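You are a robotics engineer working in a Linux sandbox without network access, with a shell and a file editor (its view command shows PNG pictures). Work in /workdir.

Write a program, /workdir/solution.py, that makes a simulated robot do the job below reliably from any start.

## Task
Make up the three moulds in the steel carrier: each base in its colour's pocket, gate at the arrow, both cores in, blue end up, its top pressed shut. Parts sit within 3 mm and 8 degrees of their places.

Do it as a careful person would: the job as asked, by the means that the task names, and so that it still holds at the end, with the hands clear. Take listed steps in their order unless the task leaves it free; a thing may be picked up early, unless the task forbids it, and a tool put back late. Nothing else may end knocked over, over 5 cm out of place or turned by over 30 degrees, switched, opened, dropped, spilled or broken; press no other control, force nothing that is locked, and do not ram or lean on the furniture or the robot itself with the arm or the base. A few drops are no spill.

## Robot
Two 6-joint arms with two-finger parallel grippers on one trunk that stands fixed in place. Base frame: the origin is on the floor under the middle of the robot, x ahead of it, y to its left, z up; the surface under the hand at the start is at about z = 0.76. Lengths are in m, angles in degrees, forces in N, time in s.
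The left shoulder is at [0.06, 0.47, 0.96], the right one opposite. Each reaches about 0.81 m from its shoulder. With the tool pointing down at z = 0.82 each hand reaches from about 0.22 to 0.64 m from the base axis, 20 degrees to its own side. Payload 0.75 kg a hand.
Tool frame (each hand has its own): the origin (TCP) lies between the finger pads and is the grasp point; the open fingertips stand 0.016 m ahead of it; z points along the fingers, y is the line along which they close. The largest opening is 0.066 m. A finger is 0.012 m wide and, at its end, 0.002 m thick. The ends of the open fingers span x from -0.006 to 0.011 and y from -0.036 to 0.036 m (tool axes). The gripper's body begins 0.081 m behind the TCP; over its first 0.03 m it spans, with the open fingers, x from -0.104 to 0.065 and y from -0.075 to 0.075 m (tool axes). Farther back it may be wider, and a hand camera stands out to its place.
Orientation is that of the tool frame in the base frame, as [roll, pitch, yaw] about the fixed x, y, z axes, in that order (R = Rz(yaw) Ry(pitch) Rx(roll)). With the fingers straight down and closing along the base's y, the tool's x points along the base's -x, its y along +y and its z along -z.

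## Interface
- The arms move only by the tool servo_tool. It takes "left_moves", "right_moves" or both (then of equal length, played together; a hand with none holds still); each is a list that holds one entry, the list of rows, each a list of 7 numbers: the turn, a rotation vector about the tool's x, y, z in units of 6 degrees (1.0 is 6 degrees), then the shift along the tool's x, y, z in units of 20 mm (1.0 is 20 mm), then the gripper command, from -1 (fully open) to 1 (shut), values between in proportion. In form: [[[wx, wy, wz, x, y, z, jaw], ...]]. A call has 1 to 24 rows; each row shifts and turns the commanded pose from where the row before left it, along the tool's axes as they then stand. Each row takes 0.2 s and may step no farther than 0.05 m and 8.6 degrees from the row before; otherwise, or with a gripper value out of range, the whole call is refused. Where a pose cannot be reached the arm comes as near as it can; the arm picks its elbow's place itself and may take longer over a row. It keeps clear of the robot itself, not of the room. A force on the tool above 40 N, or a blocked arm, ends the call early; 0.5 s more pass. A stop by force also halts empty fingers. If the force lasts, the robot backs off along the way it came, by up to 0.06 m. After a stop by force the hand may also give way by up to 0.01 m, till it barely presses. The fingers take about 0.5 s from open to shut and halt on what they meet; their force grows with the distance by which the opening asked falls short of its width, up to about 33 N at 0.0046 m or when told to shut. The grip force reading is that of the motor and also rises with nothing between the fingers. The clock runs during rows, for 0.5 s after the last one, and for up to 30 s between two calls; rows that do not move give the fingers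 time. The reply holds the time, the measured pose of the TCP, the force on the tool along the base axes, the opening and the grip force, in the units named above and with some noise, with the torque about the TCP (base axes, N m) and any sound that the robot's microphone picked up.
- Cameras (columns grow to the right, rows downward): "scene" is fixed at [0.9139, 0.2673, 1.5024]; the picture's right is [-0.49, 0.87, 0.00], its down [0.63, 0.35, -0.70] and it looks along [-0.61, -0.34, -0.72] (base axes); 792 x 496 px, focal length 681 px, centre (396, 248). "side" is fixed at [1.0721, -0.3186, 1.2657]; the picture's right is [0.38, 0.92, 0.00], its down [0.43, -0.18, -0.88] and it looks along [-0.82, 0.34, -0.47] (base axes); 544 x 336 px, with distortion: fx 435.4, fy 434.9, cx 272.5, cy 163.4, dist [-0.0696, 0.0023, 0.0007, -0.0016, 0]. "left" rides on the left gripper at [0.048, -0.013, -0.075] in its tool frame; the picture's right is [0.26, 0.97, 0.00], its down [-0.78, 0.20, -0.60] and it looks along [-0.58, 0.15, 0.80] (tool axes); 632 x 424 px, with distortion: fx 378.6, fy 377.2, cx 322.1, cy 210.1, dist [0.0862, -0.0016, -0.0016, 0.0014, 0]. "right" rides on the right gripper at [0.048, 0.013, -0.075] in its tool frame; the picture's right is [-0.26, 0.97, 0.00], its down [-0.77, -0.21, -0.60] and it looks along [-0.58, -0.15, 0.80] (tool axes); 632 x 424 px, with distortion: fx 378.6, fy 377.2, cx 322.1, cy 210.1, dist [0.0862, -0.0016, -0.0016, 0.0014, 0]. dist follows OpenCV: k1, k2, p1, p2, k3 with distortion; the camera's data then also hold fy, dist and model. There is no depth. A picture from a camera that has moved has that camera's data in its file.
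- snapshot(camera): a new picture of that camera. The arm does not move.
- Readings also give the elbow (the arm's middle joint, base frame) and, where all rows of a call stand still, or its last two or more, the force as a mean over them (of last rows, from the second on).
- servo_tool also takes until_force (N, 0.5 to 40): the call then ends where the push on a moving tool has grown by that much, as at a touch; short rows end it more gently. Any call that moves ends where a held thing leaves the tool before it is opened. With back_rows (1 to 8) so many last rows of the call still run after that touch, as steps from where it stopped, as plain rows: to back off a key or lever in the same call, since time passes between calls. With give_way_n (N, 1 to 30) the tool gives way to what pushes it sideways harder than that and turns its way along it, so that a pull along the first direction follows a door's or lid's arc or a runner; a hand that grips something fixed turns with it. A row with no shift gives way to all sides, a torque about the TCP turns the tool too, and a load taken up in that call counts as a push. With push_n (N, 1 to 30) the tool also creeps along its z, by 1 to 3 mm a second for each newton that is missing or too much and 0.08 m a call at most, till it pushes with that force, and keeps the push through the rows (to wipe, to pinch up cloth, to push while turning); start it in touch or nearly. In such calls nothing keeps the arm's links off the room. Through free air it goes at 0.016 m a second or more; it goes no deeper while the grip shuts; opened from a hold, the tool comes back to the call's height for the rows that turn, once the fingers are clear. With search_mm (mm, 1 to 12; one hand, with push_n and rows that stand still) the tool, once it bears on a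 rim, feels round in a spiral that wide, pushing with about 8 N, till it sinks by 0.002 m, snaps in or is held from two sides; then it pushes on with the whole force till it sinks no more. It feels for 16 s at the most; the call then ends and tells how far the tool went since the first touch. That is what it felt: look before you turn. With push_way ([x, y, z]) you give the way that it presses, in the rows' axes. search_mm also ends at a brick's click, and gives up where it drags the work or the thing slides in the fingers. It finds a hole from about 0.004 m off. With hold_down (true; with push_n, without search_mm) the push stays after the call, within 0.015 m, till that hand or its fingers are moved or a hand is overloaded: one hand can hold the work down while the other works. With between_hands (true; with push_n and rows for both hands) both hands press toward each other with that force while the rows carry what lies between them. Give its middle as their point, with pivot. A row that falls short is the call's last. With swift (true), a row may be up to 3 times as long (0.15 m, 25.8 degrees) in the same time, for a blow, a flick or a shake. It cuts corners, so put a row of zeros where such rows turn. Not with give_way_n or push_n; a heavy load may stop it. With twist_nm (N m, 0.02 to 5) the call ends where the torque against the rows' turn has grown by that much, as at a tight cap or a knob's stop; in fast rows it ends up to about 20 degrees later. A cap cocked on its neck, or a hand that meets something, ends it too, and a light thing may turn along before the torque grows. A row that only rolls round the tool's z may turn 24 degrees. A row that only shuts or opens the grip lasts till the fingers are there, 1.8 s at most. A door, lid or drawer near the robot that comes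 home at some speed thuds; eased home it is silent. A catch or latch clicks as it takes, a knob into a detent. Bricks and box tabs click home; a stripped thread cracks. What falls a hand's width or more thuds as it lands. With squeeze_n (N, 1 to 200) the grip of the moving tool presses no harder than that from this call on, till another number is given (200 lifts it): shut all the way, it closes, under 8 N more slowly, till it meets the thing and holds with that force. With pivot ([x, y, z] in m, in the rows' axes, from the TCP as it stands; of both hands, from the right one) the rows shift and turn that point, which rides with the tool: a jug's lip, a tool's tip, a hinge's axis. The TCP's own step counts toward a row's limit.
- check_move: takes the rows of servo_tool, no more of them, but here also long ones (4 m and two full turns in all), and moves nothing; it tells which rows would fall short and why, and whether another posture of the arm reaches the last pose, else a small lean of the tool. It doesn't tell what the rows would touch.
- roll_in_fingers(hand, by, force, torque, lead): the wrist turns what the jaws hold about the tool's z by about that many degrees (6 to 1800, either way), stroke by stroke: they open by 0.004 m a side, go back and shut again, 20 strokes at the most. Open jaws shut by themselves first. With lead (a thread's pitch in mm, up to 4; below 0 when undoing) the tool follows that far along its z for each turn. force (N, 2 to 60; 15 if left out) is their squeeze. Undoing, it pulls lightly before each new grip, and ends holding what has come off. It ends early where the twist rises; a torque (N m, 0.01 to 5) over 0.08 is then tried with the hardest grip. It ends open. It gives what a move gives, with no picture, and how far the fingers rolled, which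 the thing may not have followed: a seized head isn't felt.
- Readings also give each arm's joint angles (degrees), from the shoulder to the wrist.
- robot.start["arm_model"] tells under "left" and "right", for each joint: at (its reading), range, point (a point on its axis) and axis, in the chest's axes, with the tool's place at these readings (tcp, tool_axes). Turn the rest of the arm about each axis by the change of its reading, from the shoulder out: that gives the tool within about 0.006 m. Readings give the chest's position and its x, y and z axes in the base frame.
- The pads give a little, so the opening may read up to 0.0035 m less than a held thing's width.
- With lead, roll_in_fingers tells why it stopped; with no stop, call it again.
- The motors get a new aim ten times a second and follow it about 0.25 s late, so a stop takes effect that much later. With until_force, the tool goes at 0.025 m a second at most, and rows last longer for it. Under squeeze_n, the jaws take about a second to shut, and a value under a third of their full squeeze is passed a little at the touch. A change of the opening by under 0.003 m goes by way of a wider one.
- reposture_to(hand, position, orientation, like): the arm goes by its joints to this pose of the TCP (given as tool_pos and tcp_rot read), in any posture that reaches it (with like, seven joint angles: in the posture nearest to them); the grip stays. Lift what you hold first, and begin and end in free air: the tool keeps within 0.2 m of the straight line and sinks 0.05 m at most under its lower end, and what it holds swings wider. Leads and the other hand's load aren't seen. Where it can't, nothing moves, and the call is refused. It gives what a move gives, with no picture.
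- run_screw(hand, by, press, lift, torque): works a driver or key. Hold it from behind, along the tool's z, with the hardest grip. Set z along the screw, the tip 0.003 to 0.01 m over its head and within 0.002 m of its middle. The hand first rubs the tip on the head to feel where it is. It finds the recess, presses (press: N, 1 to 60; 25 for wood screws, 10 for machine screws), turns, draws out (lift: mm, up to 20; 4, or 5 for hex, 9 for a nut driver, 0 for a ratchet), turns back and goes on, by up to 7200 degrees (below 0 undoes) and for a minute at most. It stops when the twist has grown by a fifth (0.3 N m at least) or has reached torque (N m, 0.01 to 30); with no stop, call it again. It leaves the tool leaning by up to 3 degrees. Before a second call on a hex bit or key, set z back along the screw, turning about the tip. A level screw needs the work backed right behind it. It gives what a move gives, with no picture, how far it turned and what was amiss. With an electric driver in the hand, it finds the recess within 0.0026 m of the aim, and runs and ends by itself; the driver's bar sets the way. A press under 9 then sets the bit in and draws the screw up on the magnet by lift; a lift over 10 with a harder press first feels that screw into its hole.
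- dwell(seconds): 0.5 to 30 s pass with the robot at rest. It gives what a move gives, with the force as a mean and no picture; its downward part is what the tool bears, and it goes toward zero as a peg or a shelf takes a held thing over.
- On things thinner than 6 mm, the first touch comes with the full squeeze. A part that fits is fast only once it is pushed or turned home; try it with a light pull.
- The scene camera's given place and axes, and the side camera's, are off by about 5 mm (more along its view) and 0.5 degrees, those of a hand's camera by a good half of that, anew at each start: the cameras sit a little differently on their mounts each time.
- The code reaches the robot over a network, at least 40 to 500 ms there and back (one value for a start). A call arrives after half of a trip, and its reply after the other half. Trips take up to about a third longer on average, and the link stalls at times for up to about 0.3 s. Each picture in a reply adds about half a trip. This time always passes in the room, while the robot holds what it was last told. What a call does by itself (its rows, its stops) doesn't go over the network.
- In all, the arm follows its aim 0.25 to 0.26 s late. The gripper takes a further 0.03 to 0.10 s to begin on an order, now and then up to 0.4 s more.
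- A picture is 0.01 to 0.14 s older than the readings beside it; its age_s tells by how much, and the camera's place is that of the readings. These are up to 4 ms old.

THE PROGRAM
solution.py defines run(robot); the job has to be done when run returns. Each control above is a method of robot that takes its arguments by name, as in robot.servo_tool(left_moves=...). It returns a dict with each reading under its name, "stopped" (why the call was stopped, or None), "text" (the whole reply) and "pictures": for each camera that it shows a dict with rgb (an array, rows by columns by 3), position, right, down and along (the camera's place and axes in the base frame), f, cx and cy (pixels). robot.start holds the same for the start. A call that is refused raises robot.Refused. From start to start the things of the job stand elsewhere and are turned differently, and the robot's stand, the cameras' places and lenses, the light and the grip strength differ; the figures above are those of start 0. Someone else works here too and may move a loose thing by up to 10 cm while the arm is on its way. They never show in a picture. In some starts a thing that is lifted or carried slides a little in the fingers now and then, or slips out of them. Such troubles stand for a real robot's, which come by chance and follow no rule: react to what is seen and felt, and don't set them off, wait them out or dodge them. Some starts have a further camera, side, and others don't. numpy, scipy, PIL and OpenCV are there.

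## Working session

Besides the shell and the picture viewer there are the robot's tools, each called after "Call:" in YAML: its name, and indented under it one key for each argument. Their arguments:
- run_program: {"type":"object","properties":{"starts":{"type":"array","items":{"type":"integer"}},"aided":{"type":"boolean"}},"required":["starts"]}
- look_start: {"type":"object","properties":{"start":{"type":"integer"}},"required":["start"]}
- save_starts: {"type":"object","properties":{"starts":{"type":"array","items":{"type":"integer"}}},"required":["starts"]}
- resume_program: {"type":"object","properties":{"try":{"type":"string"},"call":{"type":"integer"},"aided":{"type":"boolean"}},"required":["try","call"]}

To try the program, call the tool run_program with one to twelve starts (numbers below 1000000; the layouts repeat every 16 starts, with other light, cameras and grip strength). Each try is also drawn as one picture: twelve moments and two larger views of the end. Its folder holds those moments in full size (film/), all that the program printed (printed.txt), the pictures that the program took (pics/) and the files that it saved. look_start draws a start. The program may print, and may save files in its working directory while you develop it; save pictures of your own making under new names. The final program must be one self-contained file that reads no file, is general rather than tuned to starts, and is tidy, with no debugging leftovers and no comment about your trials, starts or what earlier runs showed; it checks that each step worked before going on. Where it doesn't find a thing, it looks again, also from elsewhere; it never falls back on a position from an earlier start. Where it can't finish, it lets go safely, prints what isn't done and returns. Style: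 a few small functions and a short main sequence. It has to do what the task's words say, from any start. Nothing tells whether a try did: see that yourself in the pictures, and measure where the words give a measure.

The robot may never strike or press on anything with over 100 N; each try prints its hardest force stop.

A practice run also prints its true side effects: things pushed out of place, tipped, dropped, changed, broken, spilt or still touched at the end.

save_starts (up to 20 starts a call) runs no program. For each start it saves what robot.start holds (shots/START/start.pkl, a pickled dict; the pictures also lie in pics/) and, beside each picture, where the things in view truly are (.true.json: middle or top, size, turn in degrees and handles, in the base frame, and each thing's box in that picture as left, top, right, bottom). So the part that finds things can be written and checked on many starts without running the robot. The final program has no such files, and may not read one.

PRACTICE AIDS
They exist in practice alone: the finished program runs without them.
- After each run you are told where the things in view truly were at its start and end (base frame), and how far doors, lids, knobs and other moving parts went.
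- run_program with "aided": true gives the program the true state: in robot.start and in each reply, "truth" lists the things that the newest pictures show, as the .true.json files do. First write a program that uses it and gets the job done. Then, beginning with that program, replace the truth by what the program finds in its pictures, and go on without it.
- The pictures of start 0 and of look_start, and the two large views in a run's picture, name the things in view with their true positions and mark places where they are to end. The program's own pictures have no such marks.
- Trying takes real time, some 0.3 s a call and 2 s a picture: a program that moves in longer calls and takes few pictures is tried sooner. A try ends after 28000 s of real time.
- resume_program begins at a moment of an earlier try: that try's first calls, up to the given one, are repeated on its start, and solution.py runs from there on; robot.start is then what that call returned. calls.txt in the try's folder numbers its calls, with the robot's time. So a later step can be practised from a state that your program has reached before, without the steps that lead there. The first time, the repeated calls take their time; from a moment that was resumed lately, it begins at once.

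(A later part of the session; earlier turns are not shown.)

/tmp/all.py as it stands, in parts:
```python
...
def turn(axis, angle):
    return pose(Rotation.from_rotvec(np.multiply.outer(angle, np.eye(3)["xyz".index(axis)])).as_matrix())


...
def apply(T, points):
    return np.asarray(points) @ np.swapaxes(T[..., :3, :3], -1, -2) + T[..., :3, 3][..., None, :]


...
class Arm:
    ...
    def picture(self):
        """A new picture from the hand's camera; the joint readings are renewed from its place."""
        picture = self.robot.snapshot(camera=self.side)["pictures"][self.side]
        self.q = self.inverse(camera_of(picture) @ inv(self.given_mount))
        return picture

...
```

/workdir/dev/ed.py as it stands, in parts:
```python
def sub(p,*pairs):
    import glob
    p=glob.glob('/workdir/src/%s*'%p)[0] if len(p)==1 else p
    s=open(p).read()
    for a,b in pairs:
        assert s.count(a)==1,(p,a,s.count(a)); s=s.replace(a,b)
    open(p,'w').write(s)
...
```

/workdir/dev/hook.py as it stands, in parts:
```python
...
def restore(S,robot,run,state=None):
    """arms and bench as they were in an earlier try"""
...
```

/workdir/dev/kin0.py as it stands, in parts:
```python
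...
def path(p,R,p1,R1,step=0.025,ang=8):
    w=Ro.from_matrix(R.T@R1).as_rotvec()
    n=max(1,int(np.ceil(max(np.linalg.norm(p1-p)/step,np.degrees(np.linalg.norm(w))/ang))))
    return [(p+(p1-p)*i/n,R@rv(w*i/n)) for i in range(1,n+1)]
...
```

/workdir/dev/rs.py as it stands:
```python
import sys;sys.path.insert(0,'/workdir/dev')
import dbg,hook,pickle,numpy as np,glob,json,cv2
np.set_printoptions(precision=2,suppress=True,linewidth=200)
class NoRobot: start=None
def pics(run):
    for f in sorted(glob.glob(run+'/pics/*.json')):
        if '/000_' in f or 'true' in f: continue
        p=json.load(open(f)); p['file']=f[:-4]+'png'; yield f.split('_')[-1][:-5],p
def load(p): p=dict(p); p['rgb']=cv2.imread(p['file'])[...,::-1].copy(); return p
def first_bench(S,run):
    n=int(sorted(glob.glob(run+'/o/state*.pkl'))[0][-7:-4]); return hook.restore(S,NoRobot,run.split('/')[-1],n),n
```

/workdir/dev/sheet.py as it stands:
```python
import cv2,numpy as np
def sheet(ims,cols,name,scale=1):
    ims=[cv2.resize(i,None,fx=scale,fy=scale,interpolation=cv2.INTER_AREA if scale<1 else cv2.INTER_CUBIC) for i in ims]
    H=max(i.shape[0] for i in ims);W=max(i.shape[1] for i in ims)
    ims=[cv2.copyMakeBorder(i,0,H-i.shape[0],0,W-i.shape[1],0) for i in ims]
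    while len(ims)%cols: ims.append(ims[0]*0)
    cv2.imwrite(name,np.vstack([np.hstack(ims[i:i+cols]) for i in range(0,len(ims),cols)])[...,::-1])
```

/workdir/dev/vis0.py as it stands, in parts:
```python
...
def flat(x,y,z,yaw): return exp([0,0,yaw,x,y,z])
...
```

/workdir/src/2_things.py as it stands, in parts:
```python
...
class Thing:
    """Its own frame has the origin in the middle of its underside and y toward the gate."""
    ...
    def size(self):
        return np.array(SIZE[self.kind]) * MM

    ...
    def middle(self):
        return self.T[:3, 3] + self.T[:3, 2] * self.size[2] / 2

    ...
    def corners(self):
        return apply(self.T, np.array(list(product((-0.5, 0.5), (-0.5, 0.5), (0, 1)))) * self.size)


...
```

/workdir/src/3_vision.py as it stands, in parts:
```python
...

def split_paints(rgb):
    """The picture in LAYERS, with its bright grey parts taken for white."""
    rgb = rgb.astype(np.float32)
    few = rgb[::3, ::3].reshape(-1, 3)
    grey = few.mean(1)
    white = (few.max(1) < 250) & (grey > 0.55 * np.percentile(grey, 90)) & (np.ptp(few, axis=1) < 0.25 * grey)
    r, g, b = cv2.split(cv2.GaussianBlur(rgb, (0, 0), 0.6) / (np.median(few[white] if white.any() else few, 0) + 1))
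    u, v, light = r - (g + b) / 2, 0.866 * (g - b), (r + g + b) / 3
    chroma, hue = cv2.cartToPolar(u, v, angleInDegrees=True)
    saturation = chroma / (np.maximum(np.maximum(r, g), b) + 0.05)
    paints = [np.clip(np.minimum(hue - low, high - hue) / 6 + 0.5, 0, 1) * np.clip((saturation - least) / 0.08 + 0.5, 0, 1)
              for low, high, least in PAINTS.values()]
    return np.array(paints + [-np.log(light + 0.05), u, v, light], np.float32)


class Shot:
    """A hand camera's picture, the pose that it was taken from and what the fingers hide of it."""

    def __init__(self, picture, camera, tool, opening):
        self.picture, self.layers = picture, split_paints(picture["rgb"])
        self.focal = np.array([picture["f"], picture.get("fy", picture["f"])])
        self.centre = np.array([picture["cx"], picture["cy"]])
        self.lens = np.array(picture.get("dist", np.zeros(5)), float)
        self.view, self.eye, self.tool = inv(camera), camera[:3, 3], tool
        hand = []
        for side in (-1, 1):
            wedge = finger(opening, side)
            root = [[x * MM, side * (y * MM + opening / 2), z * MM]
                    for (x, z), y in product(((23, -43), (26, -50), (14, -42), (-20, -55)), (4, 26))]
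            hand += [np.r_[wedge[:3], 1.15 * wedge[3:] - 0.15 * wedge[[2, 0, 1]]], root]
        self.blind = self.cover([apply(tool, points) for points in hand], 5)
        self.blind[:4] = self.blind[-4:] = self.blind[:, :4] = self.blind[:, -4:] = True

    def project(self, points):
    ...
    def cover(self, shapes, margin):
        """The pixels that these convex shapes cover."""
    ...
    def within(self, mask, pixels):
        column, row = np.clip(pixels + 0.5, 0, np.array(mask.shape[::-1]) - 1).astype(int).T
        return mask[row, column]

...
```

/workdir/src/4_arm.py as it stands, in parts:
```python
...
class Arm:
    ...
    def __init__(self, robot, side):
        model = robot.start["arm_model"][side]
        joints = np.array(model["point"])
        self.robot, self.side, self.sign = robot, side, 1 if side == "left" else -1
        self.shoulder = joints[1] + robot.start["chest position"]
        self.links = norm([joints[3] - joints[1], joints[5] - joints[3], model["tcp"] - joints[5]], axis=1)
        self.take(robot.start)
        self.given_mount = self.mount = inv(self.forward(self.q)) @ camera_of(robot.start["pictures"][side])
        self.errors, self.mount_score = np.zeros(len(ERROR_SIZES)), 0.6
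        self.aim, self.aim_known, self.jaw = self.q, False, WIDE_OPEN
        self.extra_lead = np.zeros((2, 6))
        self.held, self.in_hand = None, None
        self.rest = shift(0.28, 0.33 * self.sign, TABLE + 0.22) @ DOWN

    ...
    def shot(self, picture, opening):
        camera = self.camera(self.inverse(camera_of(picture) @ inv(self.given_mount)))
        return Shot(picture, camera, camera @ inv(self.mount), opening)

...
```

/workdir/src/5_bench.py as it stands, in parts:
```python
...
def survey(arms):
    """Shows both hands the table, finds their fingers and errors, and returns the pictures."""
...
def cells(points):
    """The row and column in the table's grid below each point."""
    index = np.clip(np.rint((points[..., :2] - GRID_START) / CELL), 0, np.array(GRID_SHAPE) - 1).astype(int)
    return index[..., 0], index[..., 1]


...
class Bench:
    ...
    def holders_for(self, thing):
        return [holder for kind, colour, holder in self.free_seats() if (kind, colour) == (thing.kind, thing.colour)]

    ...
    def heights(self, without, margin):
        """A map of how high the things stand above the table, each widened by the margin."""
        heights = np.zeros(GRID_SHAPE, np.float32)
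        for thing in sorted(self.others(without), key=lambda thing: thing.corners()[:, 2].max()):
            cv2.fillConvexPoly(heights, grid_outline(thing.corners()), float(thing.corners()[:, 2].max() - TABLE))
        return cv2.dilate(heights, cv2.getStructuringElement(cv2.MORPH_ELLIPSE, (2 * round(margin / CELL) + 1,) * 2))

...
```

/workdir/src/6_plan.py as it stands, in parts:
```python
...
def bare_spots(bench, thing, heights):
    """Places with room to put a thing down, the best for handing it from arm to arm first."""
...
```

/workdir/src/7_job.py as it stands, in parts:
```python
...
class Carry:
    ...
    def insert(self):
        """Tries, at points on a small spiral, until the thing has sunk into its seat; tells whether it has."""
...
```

View /workdir/v/z.png

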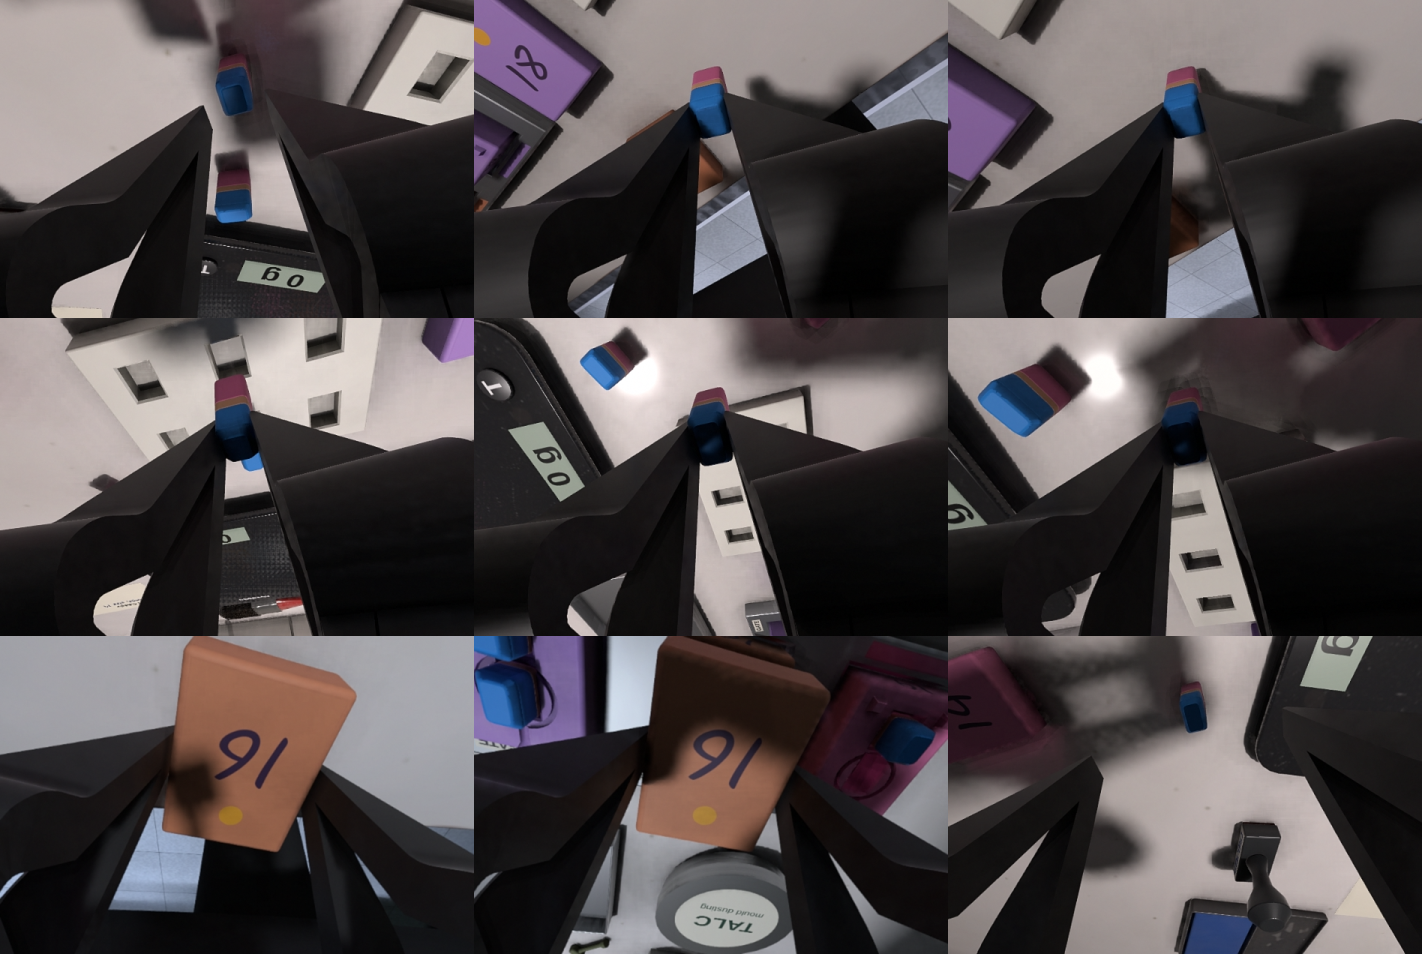

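```bash
cd /workdir; cat dev/ed.py; python3 - <<'E'
import sys;sys.path.insert(0,'dev')
from ed import *
sub('3',('''def split_paints(rgb):
    """The picture in LAYERS, with its bright grey parts taken for white."""
    rgb = rgb.astype(np.float32)
    few = rgb[::3, ::3].reshape(-1, 3)
    grey = few.mean(1)
    white = (few.max(1) < 250) & (grey > 0.55 * np.percentile(grey, 90)) & (np.ptp(few, axis=1) < 0.25 * grey)
    r, g, b = cv2.split(cv2.GaussianBlur(rgb, (0, 0), 0.6) / (np.median(few[white] if white.any() else few, 0) + 1))
''','''def table_colour(rgb):
    """The usual colour of a picture's bright parts, which are mostly white table."""
    few = rgb[::3, ::3].reshape(-1, 3).astype(np.float32)
    bright = (few.max(1) < 250) & (few.mean(1) > 0.55 * np.percentile(few.mean(1), 90))
    return np.median(few[bright] if bright.any() else few, 0) + 1


def split_paints(rgb, white):
    """The picture in LAYERS. white is the camera's colour for the table; its brightness varies."""
    r, g, b = cv2.split(cv2.GaussianBlur(rgb.astype(np.float32), (0, 0), 0.6) / white * np.mean(white / table_colour(rgb)))
'''),
('def __init__(self, picture, camera, tool, opening):','def __init__(self, picture, white, camera, tool, opening):'),
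('split_paints(picture["rgb"])','split_paints(picture["rgb"], white)'))
sub('4',('return Shot(picture, camera,','return Shot(picture, self.white, camera,'),
('''        self.errors, self.mount_score''','''        self.white = table_colour(robot.start["pictures"][side]["rgb"])
        self.errors, self.mount_score'''))
E
grep -n "Shot(" dev/*.py src/*.py
cat > dev/wb2.py <<'E'
import sys;sys.path.insert(0,'/workdir/dev')
from rs import *
S=dbg.load()
for run in sorted(glob.glob('runs/013*'))+sorted(glob.glob('runs/012*'))[:3]:
    d=pickle.load(open(run+'/survey.pkl','rb')); W={h:S.table_colour(d['start']['pictures'][h]['rgb']) for h in('left','right')}; o=[]
    for h,p in list(pics(run))[::2]:
        rgb=load(p)['rgb']; few=(rgb[::3,::3].reshape(-1,3)/W[h]*W[h].mean()); g=few.mean(1)
        w=(rgb[::3,::3].reshape(-1,3).max(1)<250)&(g>0.55*np.percentile(g,90))&(np.ptp(few,axis=1)<0.25*g)
        old=np.median(few[w],0) if w.any() else np.median(few,0)
        new=W[h].mean()/np.mean(W[h]/S.table_colour(rgb))
        o.append([*np.log(old/old.mean()),np.log(new/old.mean())])
    o=np.array(o); print(run,'chroma dev pct',np.percentile(abs(o[:,:3]).max(1),[50,90,100]),'bright',np.percentile(o[:,3],[0,10,50,90,100]))
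E
python3 dev/wb2.py
```

```text
def sub(p,*pairs):
    import glob
    p=glob.glob('/workdir/src/%s*'%p)[0] if len(p)==1 else p
    s=open(p).read()
    for a,b in pairs:
        assert s.count(a)==1,(p,a,s.count(a)); s=s.replace(a,b)
    open(p,'w').write(s)
def swap(p,first,nxt,new):
    """replace from the line starting with first up to the one starting with nxt"""
    import glob
    p=glob.glob('/workdir/src/%s*'%p)[0] if len(p)==1 else p
    s=open(p).read(); i=s.index(first); j=s.index(nxt,i+1) if nxt else len(s)
    open(p,'w').write(s[:i]+new+s[j:])
dev/ba.py:9:    if run=='004_start4': cams[50]=Shot(d['pics'][50]).T@inv(Shot(d['pics'][47]).T)@cams[47]
dev/ba.py:10:    sh=[Shot(p) for p in d['pics']]
dev/band.py:9:        s=Shot(d['pics'][i])
dev/f1.py:10:        t0=time.time(); s=Shot(p); h=p['cam']; mask=finger_mask(s,nominal_mount(h),p['read'][h+'_gripper_width'])
dev/fing.py:9:    for h in('left','right'): items.append(((s,h),Shot(st['pictures'][h]),st[h+'_gripper_width']))
dev/fing.py:12:    for p in d['pics'][41:45]: items.append(((s,'left'),Shot(p),p['read']['left_gripper_width']))
dev/rect.py:9:        s=Shot(d['pics'][i])
dev/t1.py:14:        shot=S.Shot(p,S.camera_of(p),tool,0.066); T,sc=S.fit_fingers(shot,st[h+'_gripper_width']); shot=S.Shot(p,S.camera_of(p),T,0.066)
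src/4_arm.py:172:        return Shot(picture, self.white, camera, camera @ inv(self.mount), opening)
runs/013_start29 chroma dev pct [ 0.01  0.02  0.05] bright [-0.26 -0.14 -0.02  0.    0.04]
runs/013_start41 chroma dev pct [ 0.01  0.02  0.04] bright [-0.19 -0.1  -0.01  0.01  0.03]
runs/013_start43 chroma dev pct [ 0.01  0.02  0.02] bright [-0.26 -0.12 -0.03  0.    0.01]
runs/013_start44 chroma dev pct [ 0.01  0.02  0.02] bright [-0.23 -0.16 -0.02  0.    0.01]
runs/013_start47 chroma dev pct [ 0.02  0.03  0.04] bright [-0.19 -0.13 -0.02  0.    0.01]
runs/013_start49 chroma dev pct [ 0.01  0.01  0.03] bright [-0.15 -0.12 -0.01  0.    0.01]
runs/013_start50 chroma dev pct [ 0.02  0.02  0.03] bright [-0.27 -0.12 -0.03  0.    0.01]
runs/013_start53 chroma dev pct [ 0.01  0.03  0.04] bright [-0.19 -0.1  -0.02  0.    0.01]
runs/012_start26 chroma dev pct [ 0.01  0.03  0.04] bright [-0.23 -0.1  -0.02  0.    0.01]
runs/012_start28 chroma dev pct [ 0.02  0.02  0.03] bright [-0.23 -0.18 -0.06 -0.    0.01]
runs/012_start29 chroma dev pct [ 0.01  0.02  0.02] bright [-0.19 -0.08 -0.    0.01  0.01]
```

```bash
cd /workdir; cat > dev/bare0.py <<'E'
import sys;sys.path.insert(0,'/workdir/dev')
from rs import *
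S=dbg.load()
def things(L):
    T={t['id']:S.Thing(**{k:v for k,v in t.items() if k!='id'}) for t in L['things']}
    for t in T.values(): t.holder=T.get(t.holder)
    return list(T.values())
for run in sys.argv[1:]:
    d=pickle.load(open(run+'/survey.pkl','rb')); W={h:S.table_colour(d['start']['pictures'][h]['rgb']) for h in('left','right')}
    P=list(pics(run)); Ls=[pickle.load(open(f,'rb')) for f in sorted(glob.glob(run+'/o/look*'))]; out=[]
    for k,((h,p),L) in enumerate(zip(P,Ls)):
        shot=S.Shot(load(p),W[h],L['camera'],L['tool'],L['opening']); th=things(L)
        if k<20: th=things(Ls[k+1])
        light = cv2.GaussianBlur(shot.layers[S.LIGHT], (0, 0), 1.2)
        contrast = cv2.morphologyEx(light, cv2.MORPH_GRADIENT, np.ones((5, 5))) / (light + 0.1)
        sat=np.hypot(*shot.layers[S.DARK + 1:S.LIGHT])/(light+1e-3)
        points = np.c_[S.GRID.reshape(-1, 2), np.full(S.GRID_SHAPE[0]*S.GRID_SHAPE[1], S.TABLE)]
        close = np.flatnonzero(S.norm(points - shot.eye, axis=1) < min(0.38, 1.6 * (shot.eye[2] - S.TABLE)))
        pixels = shot.project(points[close])
        covered = shot.blind | shot.cover([t.corners() for t in th], 8)
        shown = ~shot.within(covered, pixels) & (S.apply(shot.view, points[close])[:, 2] > 0.02)
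        out.append(dict(idx=close[shown].astype(np.int32),light=shot.within(light,pixels[shown]).astype(np.float16),contrast=shot.within(contrast,pixels[shown]).astype(np.float16),sat=shot.within(sat,pixels[shown]).astype(np.float16),eye=shot.eye))
    pickle.dump(out,open('/tmp/bare_%s.pkl'%run.split('/')[-1],'wb')); print(run,len(out))
E
ls runs/012*/o/look001.pkl runs/013*/o/look001.pkl; (python3 dev/bare0.py $(ls -d runs/013*|grep -v 44) &  python3 dev/bare0.py runs/012* ; wait) 2>&1 | tail -20
```

```text
runs/013_start29/o/look001.pkl
runs/013_start41/o/look001.pkl
runs/013_start43/o/look001.pkl
runs/013_start44/o/look001.pkl
runs/013_start47/o/look001.pkl
runs/013_start49/o/look001.pkl
runs/013_start50/o/look001.pkl
runs/013_start53/o/look001.pkl
runs/012_start26 0
runs/012_start28 0
runs/012_start29 0
runs/012_start30 0
runs/012_start31 0
runs/012_start33 0
runs/012_start34 0
runs/012_start35 0
runs/012_start37 0
runs/012_start39 0
runs/013_start29 182
runs/013_start41 220
runs/013_start43 167
runs/013_start47 165
runs/013_start49 171
runs/013_start50 176
runs/013_start53 184ls: cannot access 'runs/012*/o/look001.pkl': No such file or directory
```

```bash
cd /workdir; ls -la /tmp/bare_013*; cat > dev/bare1.py <<'E'
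import sys;sys.path.insert(0,'/workdir/dev')
from rs import *
from sheet import sheet
S=dbg.load(); G=S.GRID_SHAPE
def disc(r): return cv2.getStructuringElement(cv2.MORPH_ELLIPSE,(2*int(r/2)+1,)*2)
def grids(L):
    shown=np.zeros(G,bool); shown.flat[L['idx']]=1
    plain=np.zeros(G,bool); plain.flat[L['idx']]=(L['contrast']<.12)&(L['light']>.35)&(L['sat']<.12)
    return shown,plain
class Latest:
    def __init__(s): s.b=np.zeros(G,bool)
    def add(s,sh,pl,L): s.b[sh]=pl[sh]
class Mean:
    def __init__(s,r,th,decay=1.0): s.n=np.zeros(G,np.float32); s.p=s.n.copy(); s.r,s.th,s.decay=r,th,decay
    def add(s,sh,pl,L):
        op=cv2.morphologyEx(np.uint8(pl|~sh),cv2.MORPH_OPEN,disc(s.r))>0
        s.n[sh]=s.decay*s.n[sh]+1; s.p[sh]=s.decay*s.p[sh]+op[sh]; s.b=s.p>s.th*s.n
class Count:
    def __init__(s,r,down,hi=3): s.e=np.zeros(G,np.float32); s.r,s.down,s.hi=r,down,hi
    def add(s,sh,pl,L):
        op=cv2.morphologyEx(np.uint8(pl|~sh),cv2.MORPH_OPEN,disc(s.r))>0
        s.e[sh]=np.clip(s.e[sh]+np.where(op[sh],1,-s.down),-2,s.hi); s.b=s.e>0
rules=dict(latest=Latest,m8=lambda:Mean(8,.5),m14=lambda:Mean(14,.4),m14b=lambda:Mean(14,.55),c10=lambda:Count(10,1,5),c14=lambda:Count(14,1,6),c14b=lambda:Count(14,.5,4))
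ims=[]
for run in sorted(glob.glob('runs/013*')):
    if '44' in run: continue
    Ls=pickle.load(open('/tmp/bare_%s.pkl'%run.split('/')[-1],'rb')); s=int(run.split('start')[1])%16
    st=[t for t in json.load(open(f'shots/{s}/pics/000_scene.true.json'))['things'] if t['name']=='core stand'][0]
    loc=(S.GRID-st['centre'][:2])@S.turn('z',st['yaw']*S.DEG)[:2,:2]; dist=np.linalg.norm(np.maximum(abs(loc)-np.array(st['size'][:2])/2,0),axis=2)
    states=[int(f[-7:-4]) for f in sorted(glob.glob(run+'/o/state*'))]; R={k:f() for k,f in rules.items()}; res={k:[] for k in R}
    for k,L in enumerate(Ls):
        sh,pl=grids(L)
        for r in R.values(): r.add(sh,pl,L)
        if k+1 in states:
            B=hook.restore(S,NoRobot,run.split('/')[-1],k+1)
            T=[t for t in B.things if not t.holder and t.kind!='carrier' and B.holders_for(t) and t.kind!='base']
            T=sorted(T,key=lambda t:(t.kind=='top',t.middle[1]))[:1]
            for t in T:
                for n,r in R.items():
                    B.bare=r.b; sp=S.bare_spots(B,t,B.heights(t,.002)); rad=max(np.linalg.norm(t.size[:2])/2,.022)
                    good=[p for p in sp if max(np.linalg.norm(np.array(p[:2])-a.shoulder[:2]) for a in B.arms)<.66]
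                    res[n].append((t.kind=='top',len(good),min([dist[S.cells(np.array(p[:2]))]-rad for p in sp]+[.05])*1000))
            if k+1==states[10]:
                for n in sys.argv[1:]:
                    im=np.dstack([R[n].b*200,R[n].b*200,B.heights(None,0.002)*4500]).astype(np.uint8); im[(dist>0)&(dist<.003)]=255,0,0
                    ims.append(im[::-1,::-1][70:290,130:470])
    print(run)
    for n,v in res.items():
        v=np.array(v); print('  %7s'%n,'core spots',v[v[:,0]==0,1].astype(int),'top',v[v[:,0]==1,1].astype(int),'stand clearance %.0f'%v[:,2].min())
sheet(ims,len(sys.argv)-1,'v/z.png',1)
E
python3 dev/bare1.py latest m8 m14 c14
```

```text
-rw-r--r-- 1 agent agent  7687235 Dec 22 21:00 /tmp/bare_013_start29.pkl
-rw-r--r-- 1 agent agent 11093330 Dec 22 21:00 /tmp/bare_013_start41.pkl
-rw-r--r-- 1 agent agent  6040344 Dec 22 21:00 /tmp/bare_013_start43.pkl
-rw-r--r-- 1 agent agent  6873171 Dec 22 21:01 /tmp/bare_013_start47.pkl
-rw-r--r-- 1 agent agent  6857751 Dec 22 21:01 /tmp/bare_013_start49.pkl
-rw-r--r-- 1 agent agent  6306982 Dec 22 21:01 /tmp/bare_013_start50.pkl
-rw-r--r-- 1 agent agent  6767319 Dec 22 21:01 /tmp/bare_013_start53.pkl
runs/013_start29
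   latest core spots [ 7  8  8  7  7  7  5  8  5  7  1] top [ 0  0  0  0  0  1  4  4  5] stand clearance -0
       m8 core spots [  7   7   9   8  10  10   9   9   8   9   8] top [ 0  0  0  0  0  0  0  0  0] stand clearance 7
      m14 core spots [ 10  10  10   9  10   9   9   9   9   9   9] top [ 0  0  0  0  0  0  0  0  0] stand clearance 7
     m14b core spots [ 7  7  9  8  8  8  8  8  7  9  8] top [ 0  0  0  0  0  0  0  0  0] stand clearance 5
      c10 core spots [  7   8   9   8   9   9   8   9   8  10   8] top [ 0  0  0  0  0  0  0  0  0] stand clearance 3
      c14 core spots [  7   8   9   8  10  10   9  10   8  10   8] top [ 0  0  0  0  0  0  0  0  0] stand clearance 3
     c14b core spots [ 10  10  10   9  10   9   9   9  10  10   8] top [ 0  0  0  0  0  3  1  0  2] stand clearance 4
runs/013_start41
   latest core spots [  6   7   8   8   8   9   8   8   9  12  12  12] top [ 6  6  9  8] stand clearance 3
       m8 core spots [  5   5   7   7   7   6   5   5   5   9  12  12] top [  4   6   9  11] stand clearance 4
      m14 core spots [  5   6   8   8   8   8   6   6   6   9  12  12] top [  6   6  12  12] stand clearance 4
     m14b core spots [  5   5   7   7   7   6   5   5   5   9  12  12] top [ 4  5  9  9] stand clearance 4
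      c10 core spots [  5   5   7   7   7   6   5   5   5  10  12  12] top [  4   7  12  12] stand clearance 1
      c14 core spots [  5   5   7   7   7   6   5   5   5  10  12  12] top [  4   7  12  12] stand clearance 1
     c14b core spots [  6   7   8   8   8   9   7   7   7  12  12  12] top [  5   7  12  12] stand clearance 4
runs/013_start43
   latest core spots [  6   9   9   9  11  11  11  11  10  10  10] top [  6   6  10  11] stand clearance -4
       m8 core spots [  5   6   5   7   9   9   9  11   9  11  11] top [ 5  6  7  7] stand clearance 10
      m14 core spots [  6   7   7   8  10  10  10  10  10  12  11] top [ 6  6  9  9] stand clearance 10
     m14b core spots [  5   4   4   5   8   9   9  11   9  11  11] top [ 5  6  0  7] stand clearance 12
      c10 core spots [  5   7   7   7   8   9   9  11  10  11  11] top [  5   7   9  10] stand clearance 10
      c14 core spots [  5   7   7   7   8   9   9  11  10  11  11] top [  5   7   0  10] stand clearance 10
     c14b core spots [  6   8   8   9  11  10  10  10  10  11  11] top [  7   7   9  10] stand clearance -4
runs/013_start47
   latest core spots [ 5  5  5  6  8  8  8  8  7  7  8] top [ 0  0  4  4] stand clearance 1
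       m8 core spots [ 5  5  5  5  6  6  7  6  6  8  8] top [ 0  0  3  4] stand clearance 2
      m14 core spots [ 6  6  6  6  8  8  8  8  8  8  9] top [ 0  0  3  4] stand clearance 1
     m14b core spots [ 5  5  5  5  6  6  7  6  6  8  8] top [ 0  0  1  3] stand clearance 2
      c10 core spots [ 5  5  5  5  6  6  6  9  6  9  9] top [ 0  0  3  4] stand clearance 2
      c14 core spots [ 5  5  5  5  6  6  6  9  6  8  9] top [ 0  0  3  4] stand clearance 2
     c14b core spots [  6   6   6   6   8   8   7  10   9   9  10] top [ 0  0  3  4] stand clearance 2
runs/013_start49
   latest core spots [  9  10  10  11  11   9   9   4   2   2   0   0   0   0   9  10] top [ 2  0  0] stand clearance -1
       m8 core spots [  9  10  10  11  11  10  10  10  10   9   8   8   8   8   8   9] top [ 3  3  4] stand clearance -6
      m14 core spots [  9  10  10  11  11  10  10  10  10  10  10  10  10  10   9  12] top [ 6  6  8] stand clearance -6
     m14b core spots [  9  10  10  11  11  10  10   9   9   8   6   6   6   6   6   9] top [ 1  1  2] stand clearance 3
      c10 core spots [  9  10  10  11  11  10  10   9   9   8   5   5   6   6   7  11] top [ 3  3  5] stand clearance -6
      c14 core spots [  9  10  10  11  11  10  10   8   8   7   5   5   5   5   7  10] top [ 4  4  6] stand clearance 2
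     c14b core spots [ 10  11  11  11  11  10  10  10  10   9   8   8   8   8  10  12] top [  9   8  10] stand clearance -4
runs/013_start50
   latest core spots [  7   7  10   8   9   9  11  11  11  12] top [  6   7  11] stand clearance 1
       m8 core spots [  5   5   9   9   9  10  11  11  11  12] top [ 8  8  8] stand clearance 8
      m14 core spots [  7   7  10   9  10  10  12  12  12  12] top [ 8  8  9] stand clearance 8
     m14b core spots [  5   5   9   8   9  10  11  11  11  11] top [ 7  7  7] stand clearance 8
      c10 core spots [  5   5  10   9  10  10  12  12  12  12] top [ 8  8  9] stand clearance 7
      c14 core spots [  5   5  10   9  10  10  12  12  12  12] top [ 7  7  8] stand clearance 8
     c14b core spots [  7   7  10  10  10  10  12  12  12  12] top [ 8  8  9] stand clearance 8
runs/013_start53
   latest core spots [  6  11  10  11  11  12  11  12  12  12  11] top [ 8  8  1  4  1] stand clearance 8
       m8 core spots [  6  10  10  10  10  10  12  12  11  12  11] top [ 8  8  1  8  8] stand clearance 7
      m14 core spots [  5  11  11  11  11  11  12  12  11  12  12] top [ 7  7  1  8  8] stand clearance 7
     m14b core spots [  6  10  10  10  10  10  12  12  12  12  11] top [ 8  0  1  7  8] stand clearance 6
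      c10 core spots [  6  10  10  11  11  11  12  11  12  12  12] top [ 7  7  1  8  8] stand clearance 7
      c14 core spots [  6  10  10  11  11  11  12  11  11  11  12] top [ 7  7  1  8  8] stand clearance 6
     c14b core spots [  5  11  11  11  11  12  12  11  11  11  12] top [ 7  7  1  8  8] stand clearance 8
```

View /workdir/v/z.png

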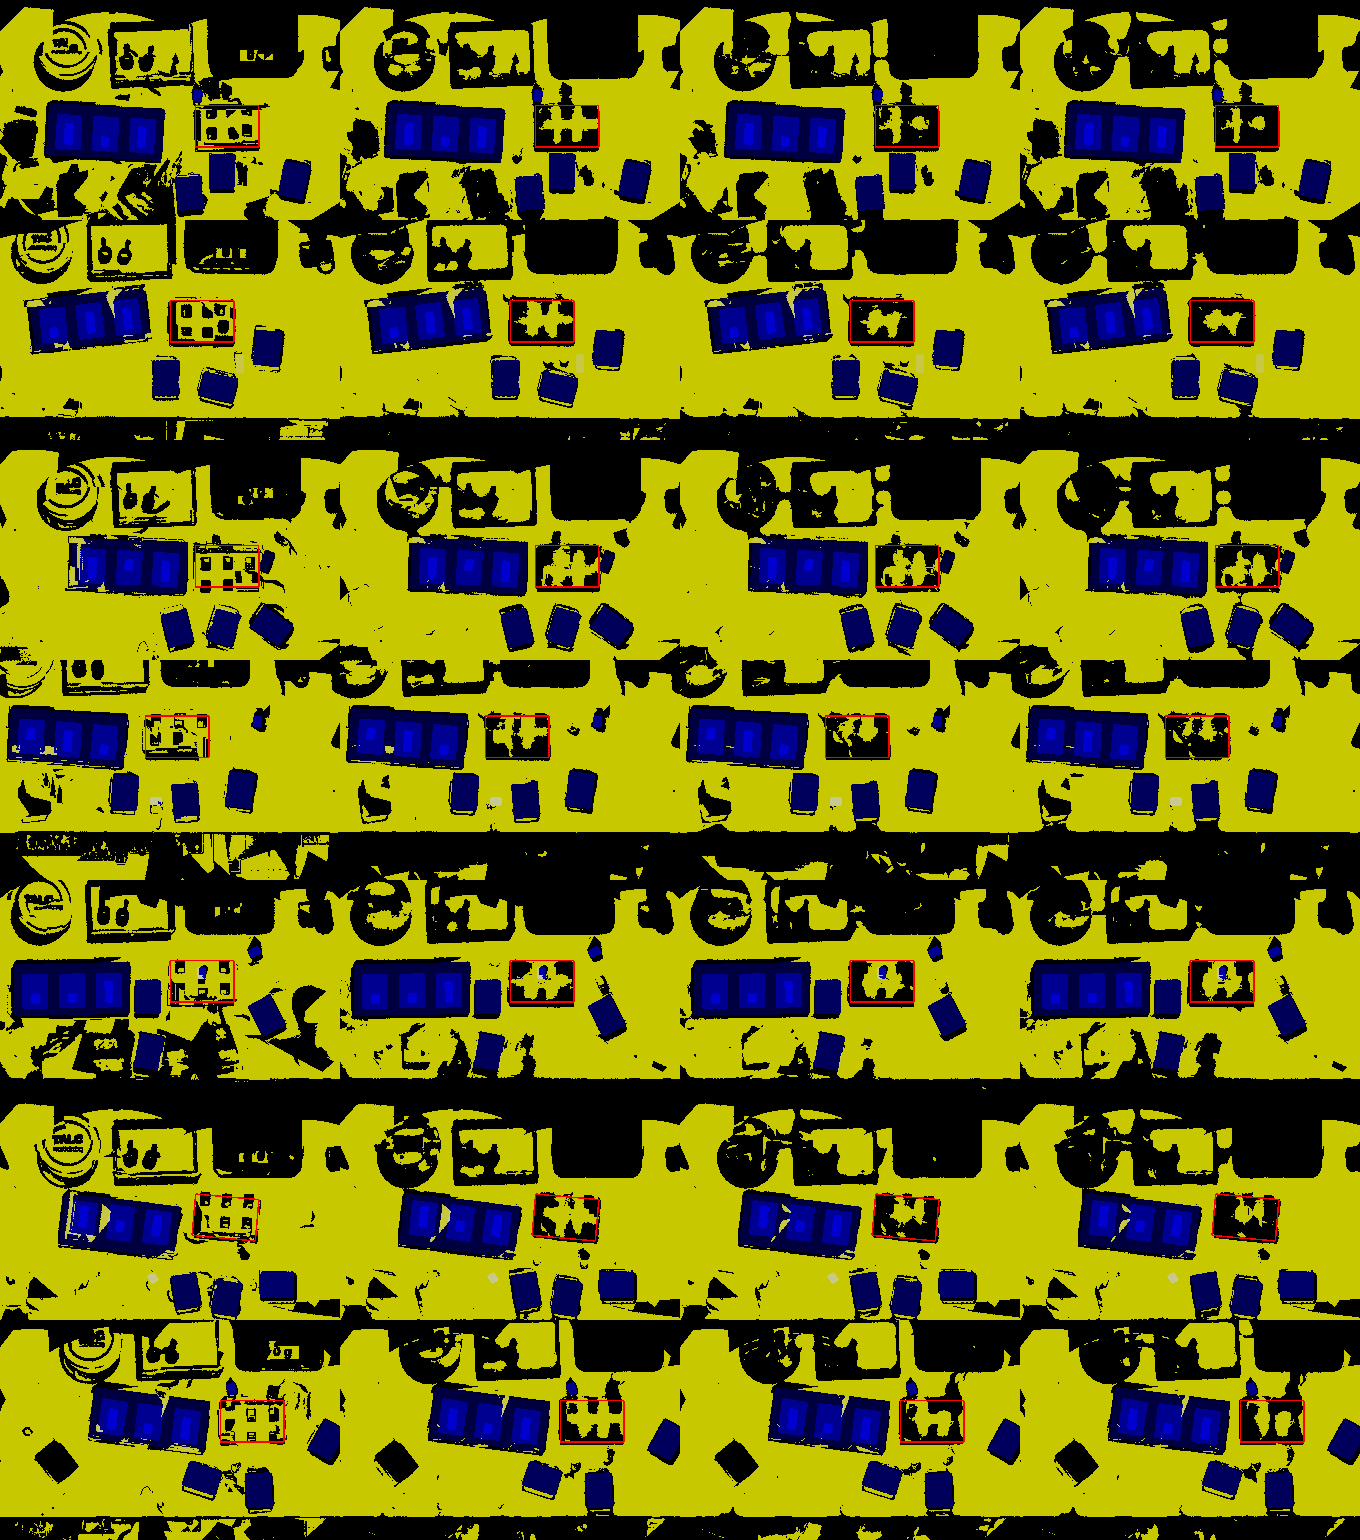

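```bash
cd /workdir; grep -H "PRESS" runs/013*/log.txt | cut -c10-170; echo; grep -n -B22 "PRESS" runs/013_start53/log.txt | grep -E "go|PRESS|jaw" | cut -c1-160 | tail -60
```

```text
start29/log.txt: 918   PRESS brown True  0.99 [ 0.2 -0.1  1.3 -0.5 -0.2  0. ] TRUE tilt 0 yaw -90.0 z 42 rel [ 0.  0.] est [-0.1  0.5] z 42.6
start29/log.txt: 920   PRESS purple False  0.43 [ 0.1 -0.   0.  -0.  -0.  -0.1] TRUE tilt 12 yaw -90.0 z 46 rel [ 0.  6.] est [-0.  -0.1] z 42.5
start29/log.txt:1081   PRESS purple False  0.40 [ 0.1 -0.   0.  -0.  -0.  -0.1] TRUE tilt 12 yaw -90.0 z 46 rel [ 0.  5.] est [-0.  -0.1] z 42.6
start29/log.txt:1102   PRESS pink True  1.00 [-0.  -0.  -0.1  0.  -0.2  0.3] TRUE tilt 0 yaw -93.0 z 42 rel [ 0.  0.] est [-0.2 -0. ] z 43.0
start29/log.txt:1112   PRESS purple False  0.48 [ 0.1 -0.   0.  -0.  -0.  -0.1] TRUE tilt 12 yaw -90.0 z 46 rel [ 0.  5.] est [-0. -0.] z 42.6
start29/log.txt:1114   PRESS purple False  0.50 [ 0.1 -0.   0.  -0.  -0.  -0.1] TRUE tilt 12 yaw -90.0 z 46 rel [ 0.  5.] est [-0. -0.] z 42.6
start29/log.txt:1115   PRESS purple False  0.49 [ 0.1 -0.   0.  -0.  -0.  -0.1] TRUE tilt 12 yaw -90.0 z 46 rel [ 0.  5.] est [-0. -0.] z 42.6
start29/log.txt:1117   PRESS purple False  0.48 [ 0.1 -0.   0.  -0.  -0.  -0.1] TRUE tilt 12 yaw -90.0 z 46 rel [ 0.  5.] est [-0. -0.] z 42.6
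start41/log.txt:1096   PRESS brown True  0.98 [ 0.   0.   0.1  0.1  0.  -0.1] TRUE tilt 0 yaw -83.0 z 42 rel [ 0.  0.] est [ 0.  -0.1] z 41.6
start41/log.txt:1115   PRESS purple True  1.00 [-0.  -0.  -1.  -0.2  0.2  0.4] TRUE tilt 0 yaw -85.0 z 42 rel [ 0.  0.] est [ 0.2  0.2] z 42.1
start41/log.txt:1398   PRESS pink True  0.99 [ 0.  -0.   0.1 -0.   0.1  0. ] TRUE tilt 0 yaw -83.0 z 42 rel [ 0.  0.] est [ 0.1  0.1] z 41.6
start43/log.txt: 878   PRESS brown True  0.99 [ 0.  -0.   0.1 -0.   0.2  0.4] TRUE tilt 0 yaw -92.0 z 42 rel [ 0.  0.] est [ 0.2  0. ] z 42.4
start43/log.txt: 900   PRESS purple False  0.96 [ 0.1 -0.  -0.2 -0.   0.1  0.5] TRUE tilt 0 yaw -93.0 z 42 rel [ 0.  0.] est [ 0.1  0. ] z 42.7
start43/log.txt: 913   PRESS pink True  0.99 [-0.  -0.  -0.  -0.1 -0.   0.2] TRUE tilt 0 yaw -92.0 z 42 rel [ 0.  0.] est [-0.   0.1] z 42.1
start43/log.txt: 935   PRESS purple True  0.98 [ 0.1 -0.  -0.2  0.   0.   0.3] TRUE tilt 0 yaw -93.0 z 42 rel [ 0.  0.] est [ 0. -0.] z 42.8
start44/log.txt: 633   PRESS brown True  0.98 [ 0.1  0.   0.2  0.  -0.2  0.4] TRUE tilt 0 yaw -93.0 z 42 rel [ 0.  0.] est [-0.2 -0. ] z 42.8
start47/log.txt: 939   PRESS brown True  0.98 [ 0.   0.  -0.  -0.1  0.2  0.2] TRUE tilt 0 yaw -94.0 z 42 rel [ 0.  0.] est [ 0.1  0. ] z 42.7
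start47/log.txt: 959   PRESS purple True  1.00 [ 0.1 -0.   0.1 -0.   0.2  0.6] TRUE tilt 0 yaw -94.0 z 42 rel [ 0.  0.] est [ 0.2  0. ] z 42.9
start47/log.txt: 977   PRESS pink True  0.85 [-0.  -0.   0.2 -0.  -0.1  0.4] TRUE tilt 0 yaw -93.0 z 42 rel [ 0.  0.] est [-0.1  0. ] z 43.1
start49/log.txt:1023   PRESS brown True  0.97 [ 0.1 -0.   0.2 -0.   0.1  0.1] TRUE tilt 0 yaw -89.0 z 42 rel [ 0.  0.] est [ 0.1 -0. ] z 42.1
start49/log.txt:1043   PRESS purple True  0.79 [ 0.  -0.   0.3 -0.1  0.2  0.3] TRUE tilt 0 yaw -88.0 z 42 rel [ 0.  0.] est [ 0.2  0.1] z 42.9
start50/log.txt: 961   PRESS brown True  0.84 [-0.   0.  -0.  -0.1  0.   0.2] TRUE tilt 0 yaw 83.0 z 42 rel [ 0.  0.] est [-0.1 -0. ] z 42.5
start50/log.txt: 991   PRESS pink True  1.00 [-0.1  0.   0.2 -0.1 -0.   0.2] TRUE tilt 0 yaw 84.0 z 42 rel [ 0.  0.] est [-0.  -0.1] z 42.3
start50/log.txt:1017   PRESS purple True  0.85 [-0.   0.  -0.1  0.1  0.3  0.9] TRUE tilt 0 yaw 83.0 z 42 rel [ 0.  0.] est [-0.3  0.1] z 42.8
start53/log.txt:1025   PRESS purple True  1.00 [ 0.  -0.  -0.1  0.1  0.3  0.6] TRUE tilt 0 yaw -98.0 z 42 rel [ 0.  0.] est [ 0.3 -0.1] z 43.0
start53/log.txt:1060   PRESS pink True  0.99 [-0.  -0.1  0.1 -0.1 -0.   0.9] TRUE tilt 0 yaw -98.0 z 43 rel [ 1.  0.] est [ 0.   0.1] z 43.3
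start53/log.txt:1079   PRESS brown True  0.94 [ 0.  -0.   0.2 -0.1  0.2  0.9] TRUE tilt 0 yaw -98.0 z 42 rel [ 0.  0.] est [ 0.2  0. ] z 42.4

979- 984     go l z101.1 err [-0.6  0.2  0.8] 0.2 F [-8.3  7.5  0.5] w66.1 
983- 995     go l z220.0 err [ 0.4 -0.5  3.7] 0.5 F [ 4.5 -2.9  0.8] w66.1 
984-1005     go r z109.0 err [-3.6 -3.  -4.5] 1.1 F [-5.8 -6.8  0.6] w66.3 
986-1007     jaw 0.0 -> 0.0 F18
987-1008     go r z75.1 err [-2.3 -1.4 -5.1] 0.6 F [  4.    6.1  10.8] w0.0 
988-1009     go r z75.1 err [-3.5 -3.  -4.3] 1.2 F [-2.  -1.5 -4.4] w0.0 
989-1010     go r z75.1 err [-1.5 -1.1 -2.6] 0.4 F [-1.1 -1.1 -2. ] w0.0 
990-1011     go r z75.1 err [-2.  -1.5 -1.2] 0.5 F [ 1.4  1.7 -3. ] w0.0 
991-1012     go r z75.1 err [ 0.2 -0.4 -1.8] 0.4 F [ 2.9  3.7  2.4] w0.0 
992-1013     go r z63.1 err [ 2.6  2.2  6.9] 1.2 F [ 0.9  0.2  6. ] w0.0 contact
993-1014     go r z59.1 err [  2.7   1.9  10.8] 1.5 F [ 0.7 -0.3 13.1] w0.0 contact
994-1016     go r z55.1 err [  2.7   1.9  14.8] 1.4 F [  1.6   1.3  15.9] w0.0 contact
995-1018     go r z51.1 err [  2.8   2.   18.7] 1.6 F [  1.8   2.1  20.5] w0.0 contact
996-1020     go r z47.1 err [  2.9   2.1  22.8] 1.8 F [-2.5 -4.8 23. ] w0.0 contact
997-1022     go r z43.1 err [  3.1   2.4  26.5] 2.0 F [-1.2 -1.6 29.2] w0.0 contact
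998-1024     go r z109.1 err [-3.4 -2.7 -5.5] 0.7 F [-0.3 -1.1 -5.1] w0.0 
999-1025     jaw 66.0 -> 65.9 F0
1001:1025   PRESS purple True  1.00 [ 0.  -0.  -0.1  0.1  0.3  0.6] TRUE tilt 0 yaw -98.0 z 42 rel [ 0.  0.] est [ 0.3 -0.1] z 43.0
1002-1036     go r z220.0 err [ 1.9 -1.3  0.4] 0.9 F [ 4.2  4.6  1.7] w65.9 
1003-1044     go l z109.5 err [-0.1 -0.4  0.8] 0.2 F [-6.7  6.4 -0.4] w66.1 
1005-1046     jaw 0.0 -> 0.0 F18
1006-1047     go l z75.2 err [-0.1  0.8 -1.6] 0.2 F [ 1.2 -1.6  2. ] w0.0 
1007-1048     go l z63.2 err [ 0.1  0.6  6.1] 0.2 F [-0.5  0.6 15.5] w0.0 contact
1008-1050     go l z59.2 err [  0.5   0.2  10.1] 0.5 F [-1.7  1.4 20. ] w0.0 contact
1009-1051     go l z55.2 err [ 1.1 -0.3 14. ] 0.7 F [-4.6  5.4 21.5] w0.0 contact
1010-1053     go l z51.2 err [ 1.1 -0.3 18.1] 1.1 F [-6.2  7.2 24.8] w0.0 contact
1011-1055     go l z47.2 err [ 3.4 -2.9 22.1] 1.8 F [-16.5  15.8  20.3] w0.0 contact
1012-1057     go l z43.2 err [ 3.3 -2.7 26. ] 2.1 F [-9.3 10.  27.9] w0.0 contact
1013-1059     go l z109.2 err [ 0.6 -1.   3.1] 0.4 F [-1.8  0.4 -3.8] w0.0 
1014-1060     jaw 66.0 -> 66.0 F0
1016:1060   PRESS pink True  0.99 [-0.  -0.1  0.1 -0.1 -0.   0.9] TRUE tilt 0 yaw -98.0 z 43 rel [ 1.  0.] est [ 0.   0.1] z 43.3
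1017-1063     go l z109.6 err [-1.2  0.4  0.3] 0.2 F [-5.8  6.7 -0.5] w66.0 
1019-1064     jaw 0.0 -> 0.2 F19
1020-1066     go l z74.3 err [-0.5  1.3 -3.2] 0.2 F [ 1.1 -1.8  2. ] w0.2 
1021-1067     go l z62.3 err [ 0.1  0.6  5.9] 0.1 F [-4.6  5.2  8.9] w0.2 contact
1022-1068     go l z58.3 err [ 0.1  0.5  9.6] 0.6 F [  0.6   0.7  18.2] w0.2 contact
1023-1070     go l z54.3 err [ 1.8 -1.8 14. ] 1.2 F [-10.6  11.9  13.8] w0.2 contact
1024-1072     go l z50.3 err [ 1.8 -2.1 17.8] 1.4 F [-1.4  2.  22.8] w0.2 contact
1025-1074     go l z46.3 err [ 3.  -4.2 21.8] 2.1 F [-14.3  16.6  18.3] w0.2 contact
1026-1076     go l z42.3 err [ 2.9 -4.2 25.6] 2.3 F [-1.4  1.6 27.1] w0.2 contact
1027-1078     go l z108.3 err [-0.3  0.4  1.6] 0.7 F [ 1.6 -1.8 -3.6] w0.2 
1028-1079     jaw 66.0 -> 66.0 F0
1030:1079   PRESS brown True  0.94 [ 0.  -0.   0.2 -0.1  0.2  0.9] TRUE tilt 0 yaw -98.0 z 42 rel [ 0.  0.] est [ 0.2  0. ] z 42.4
```

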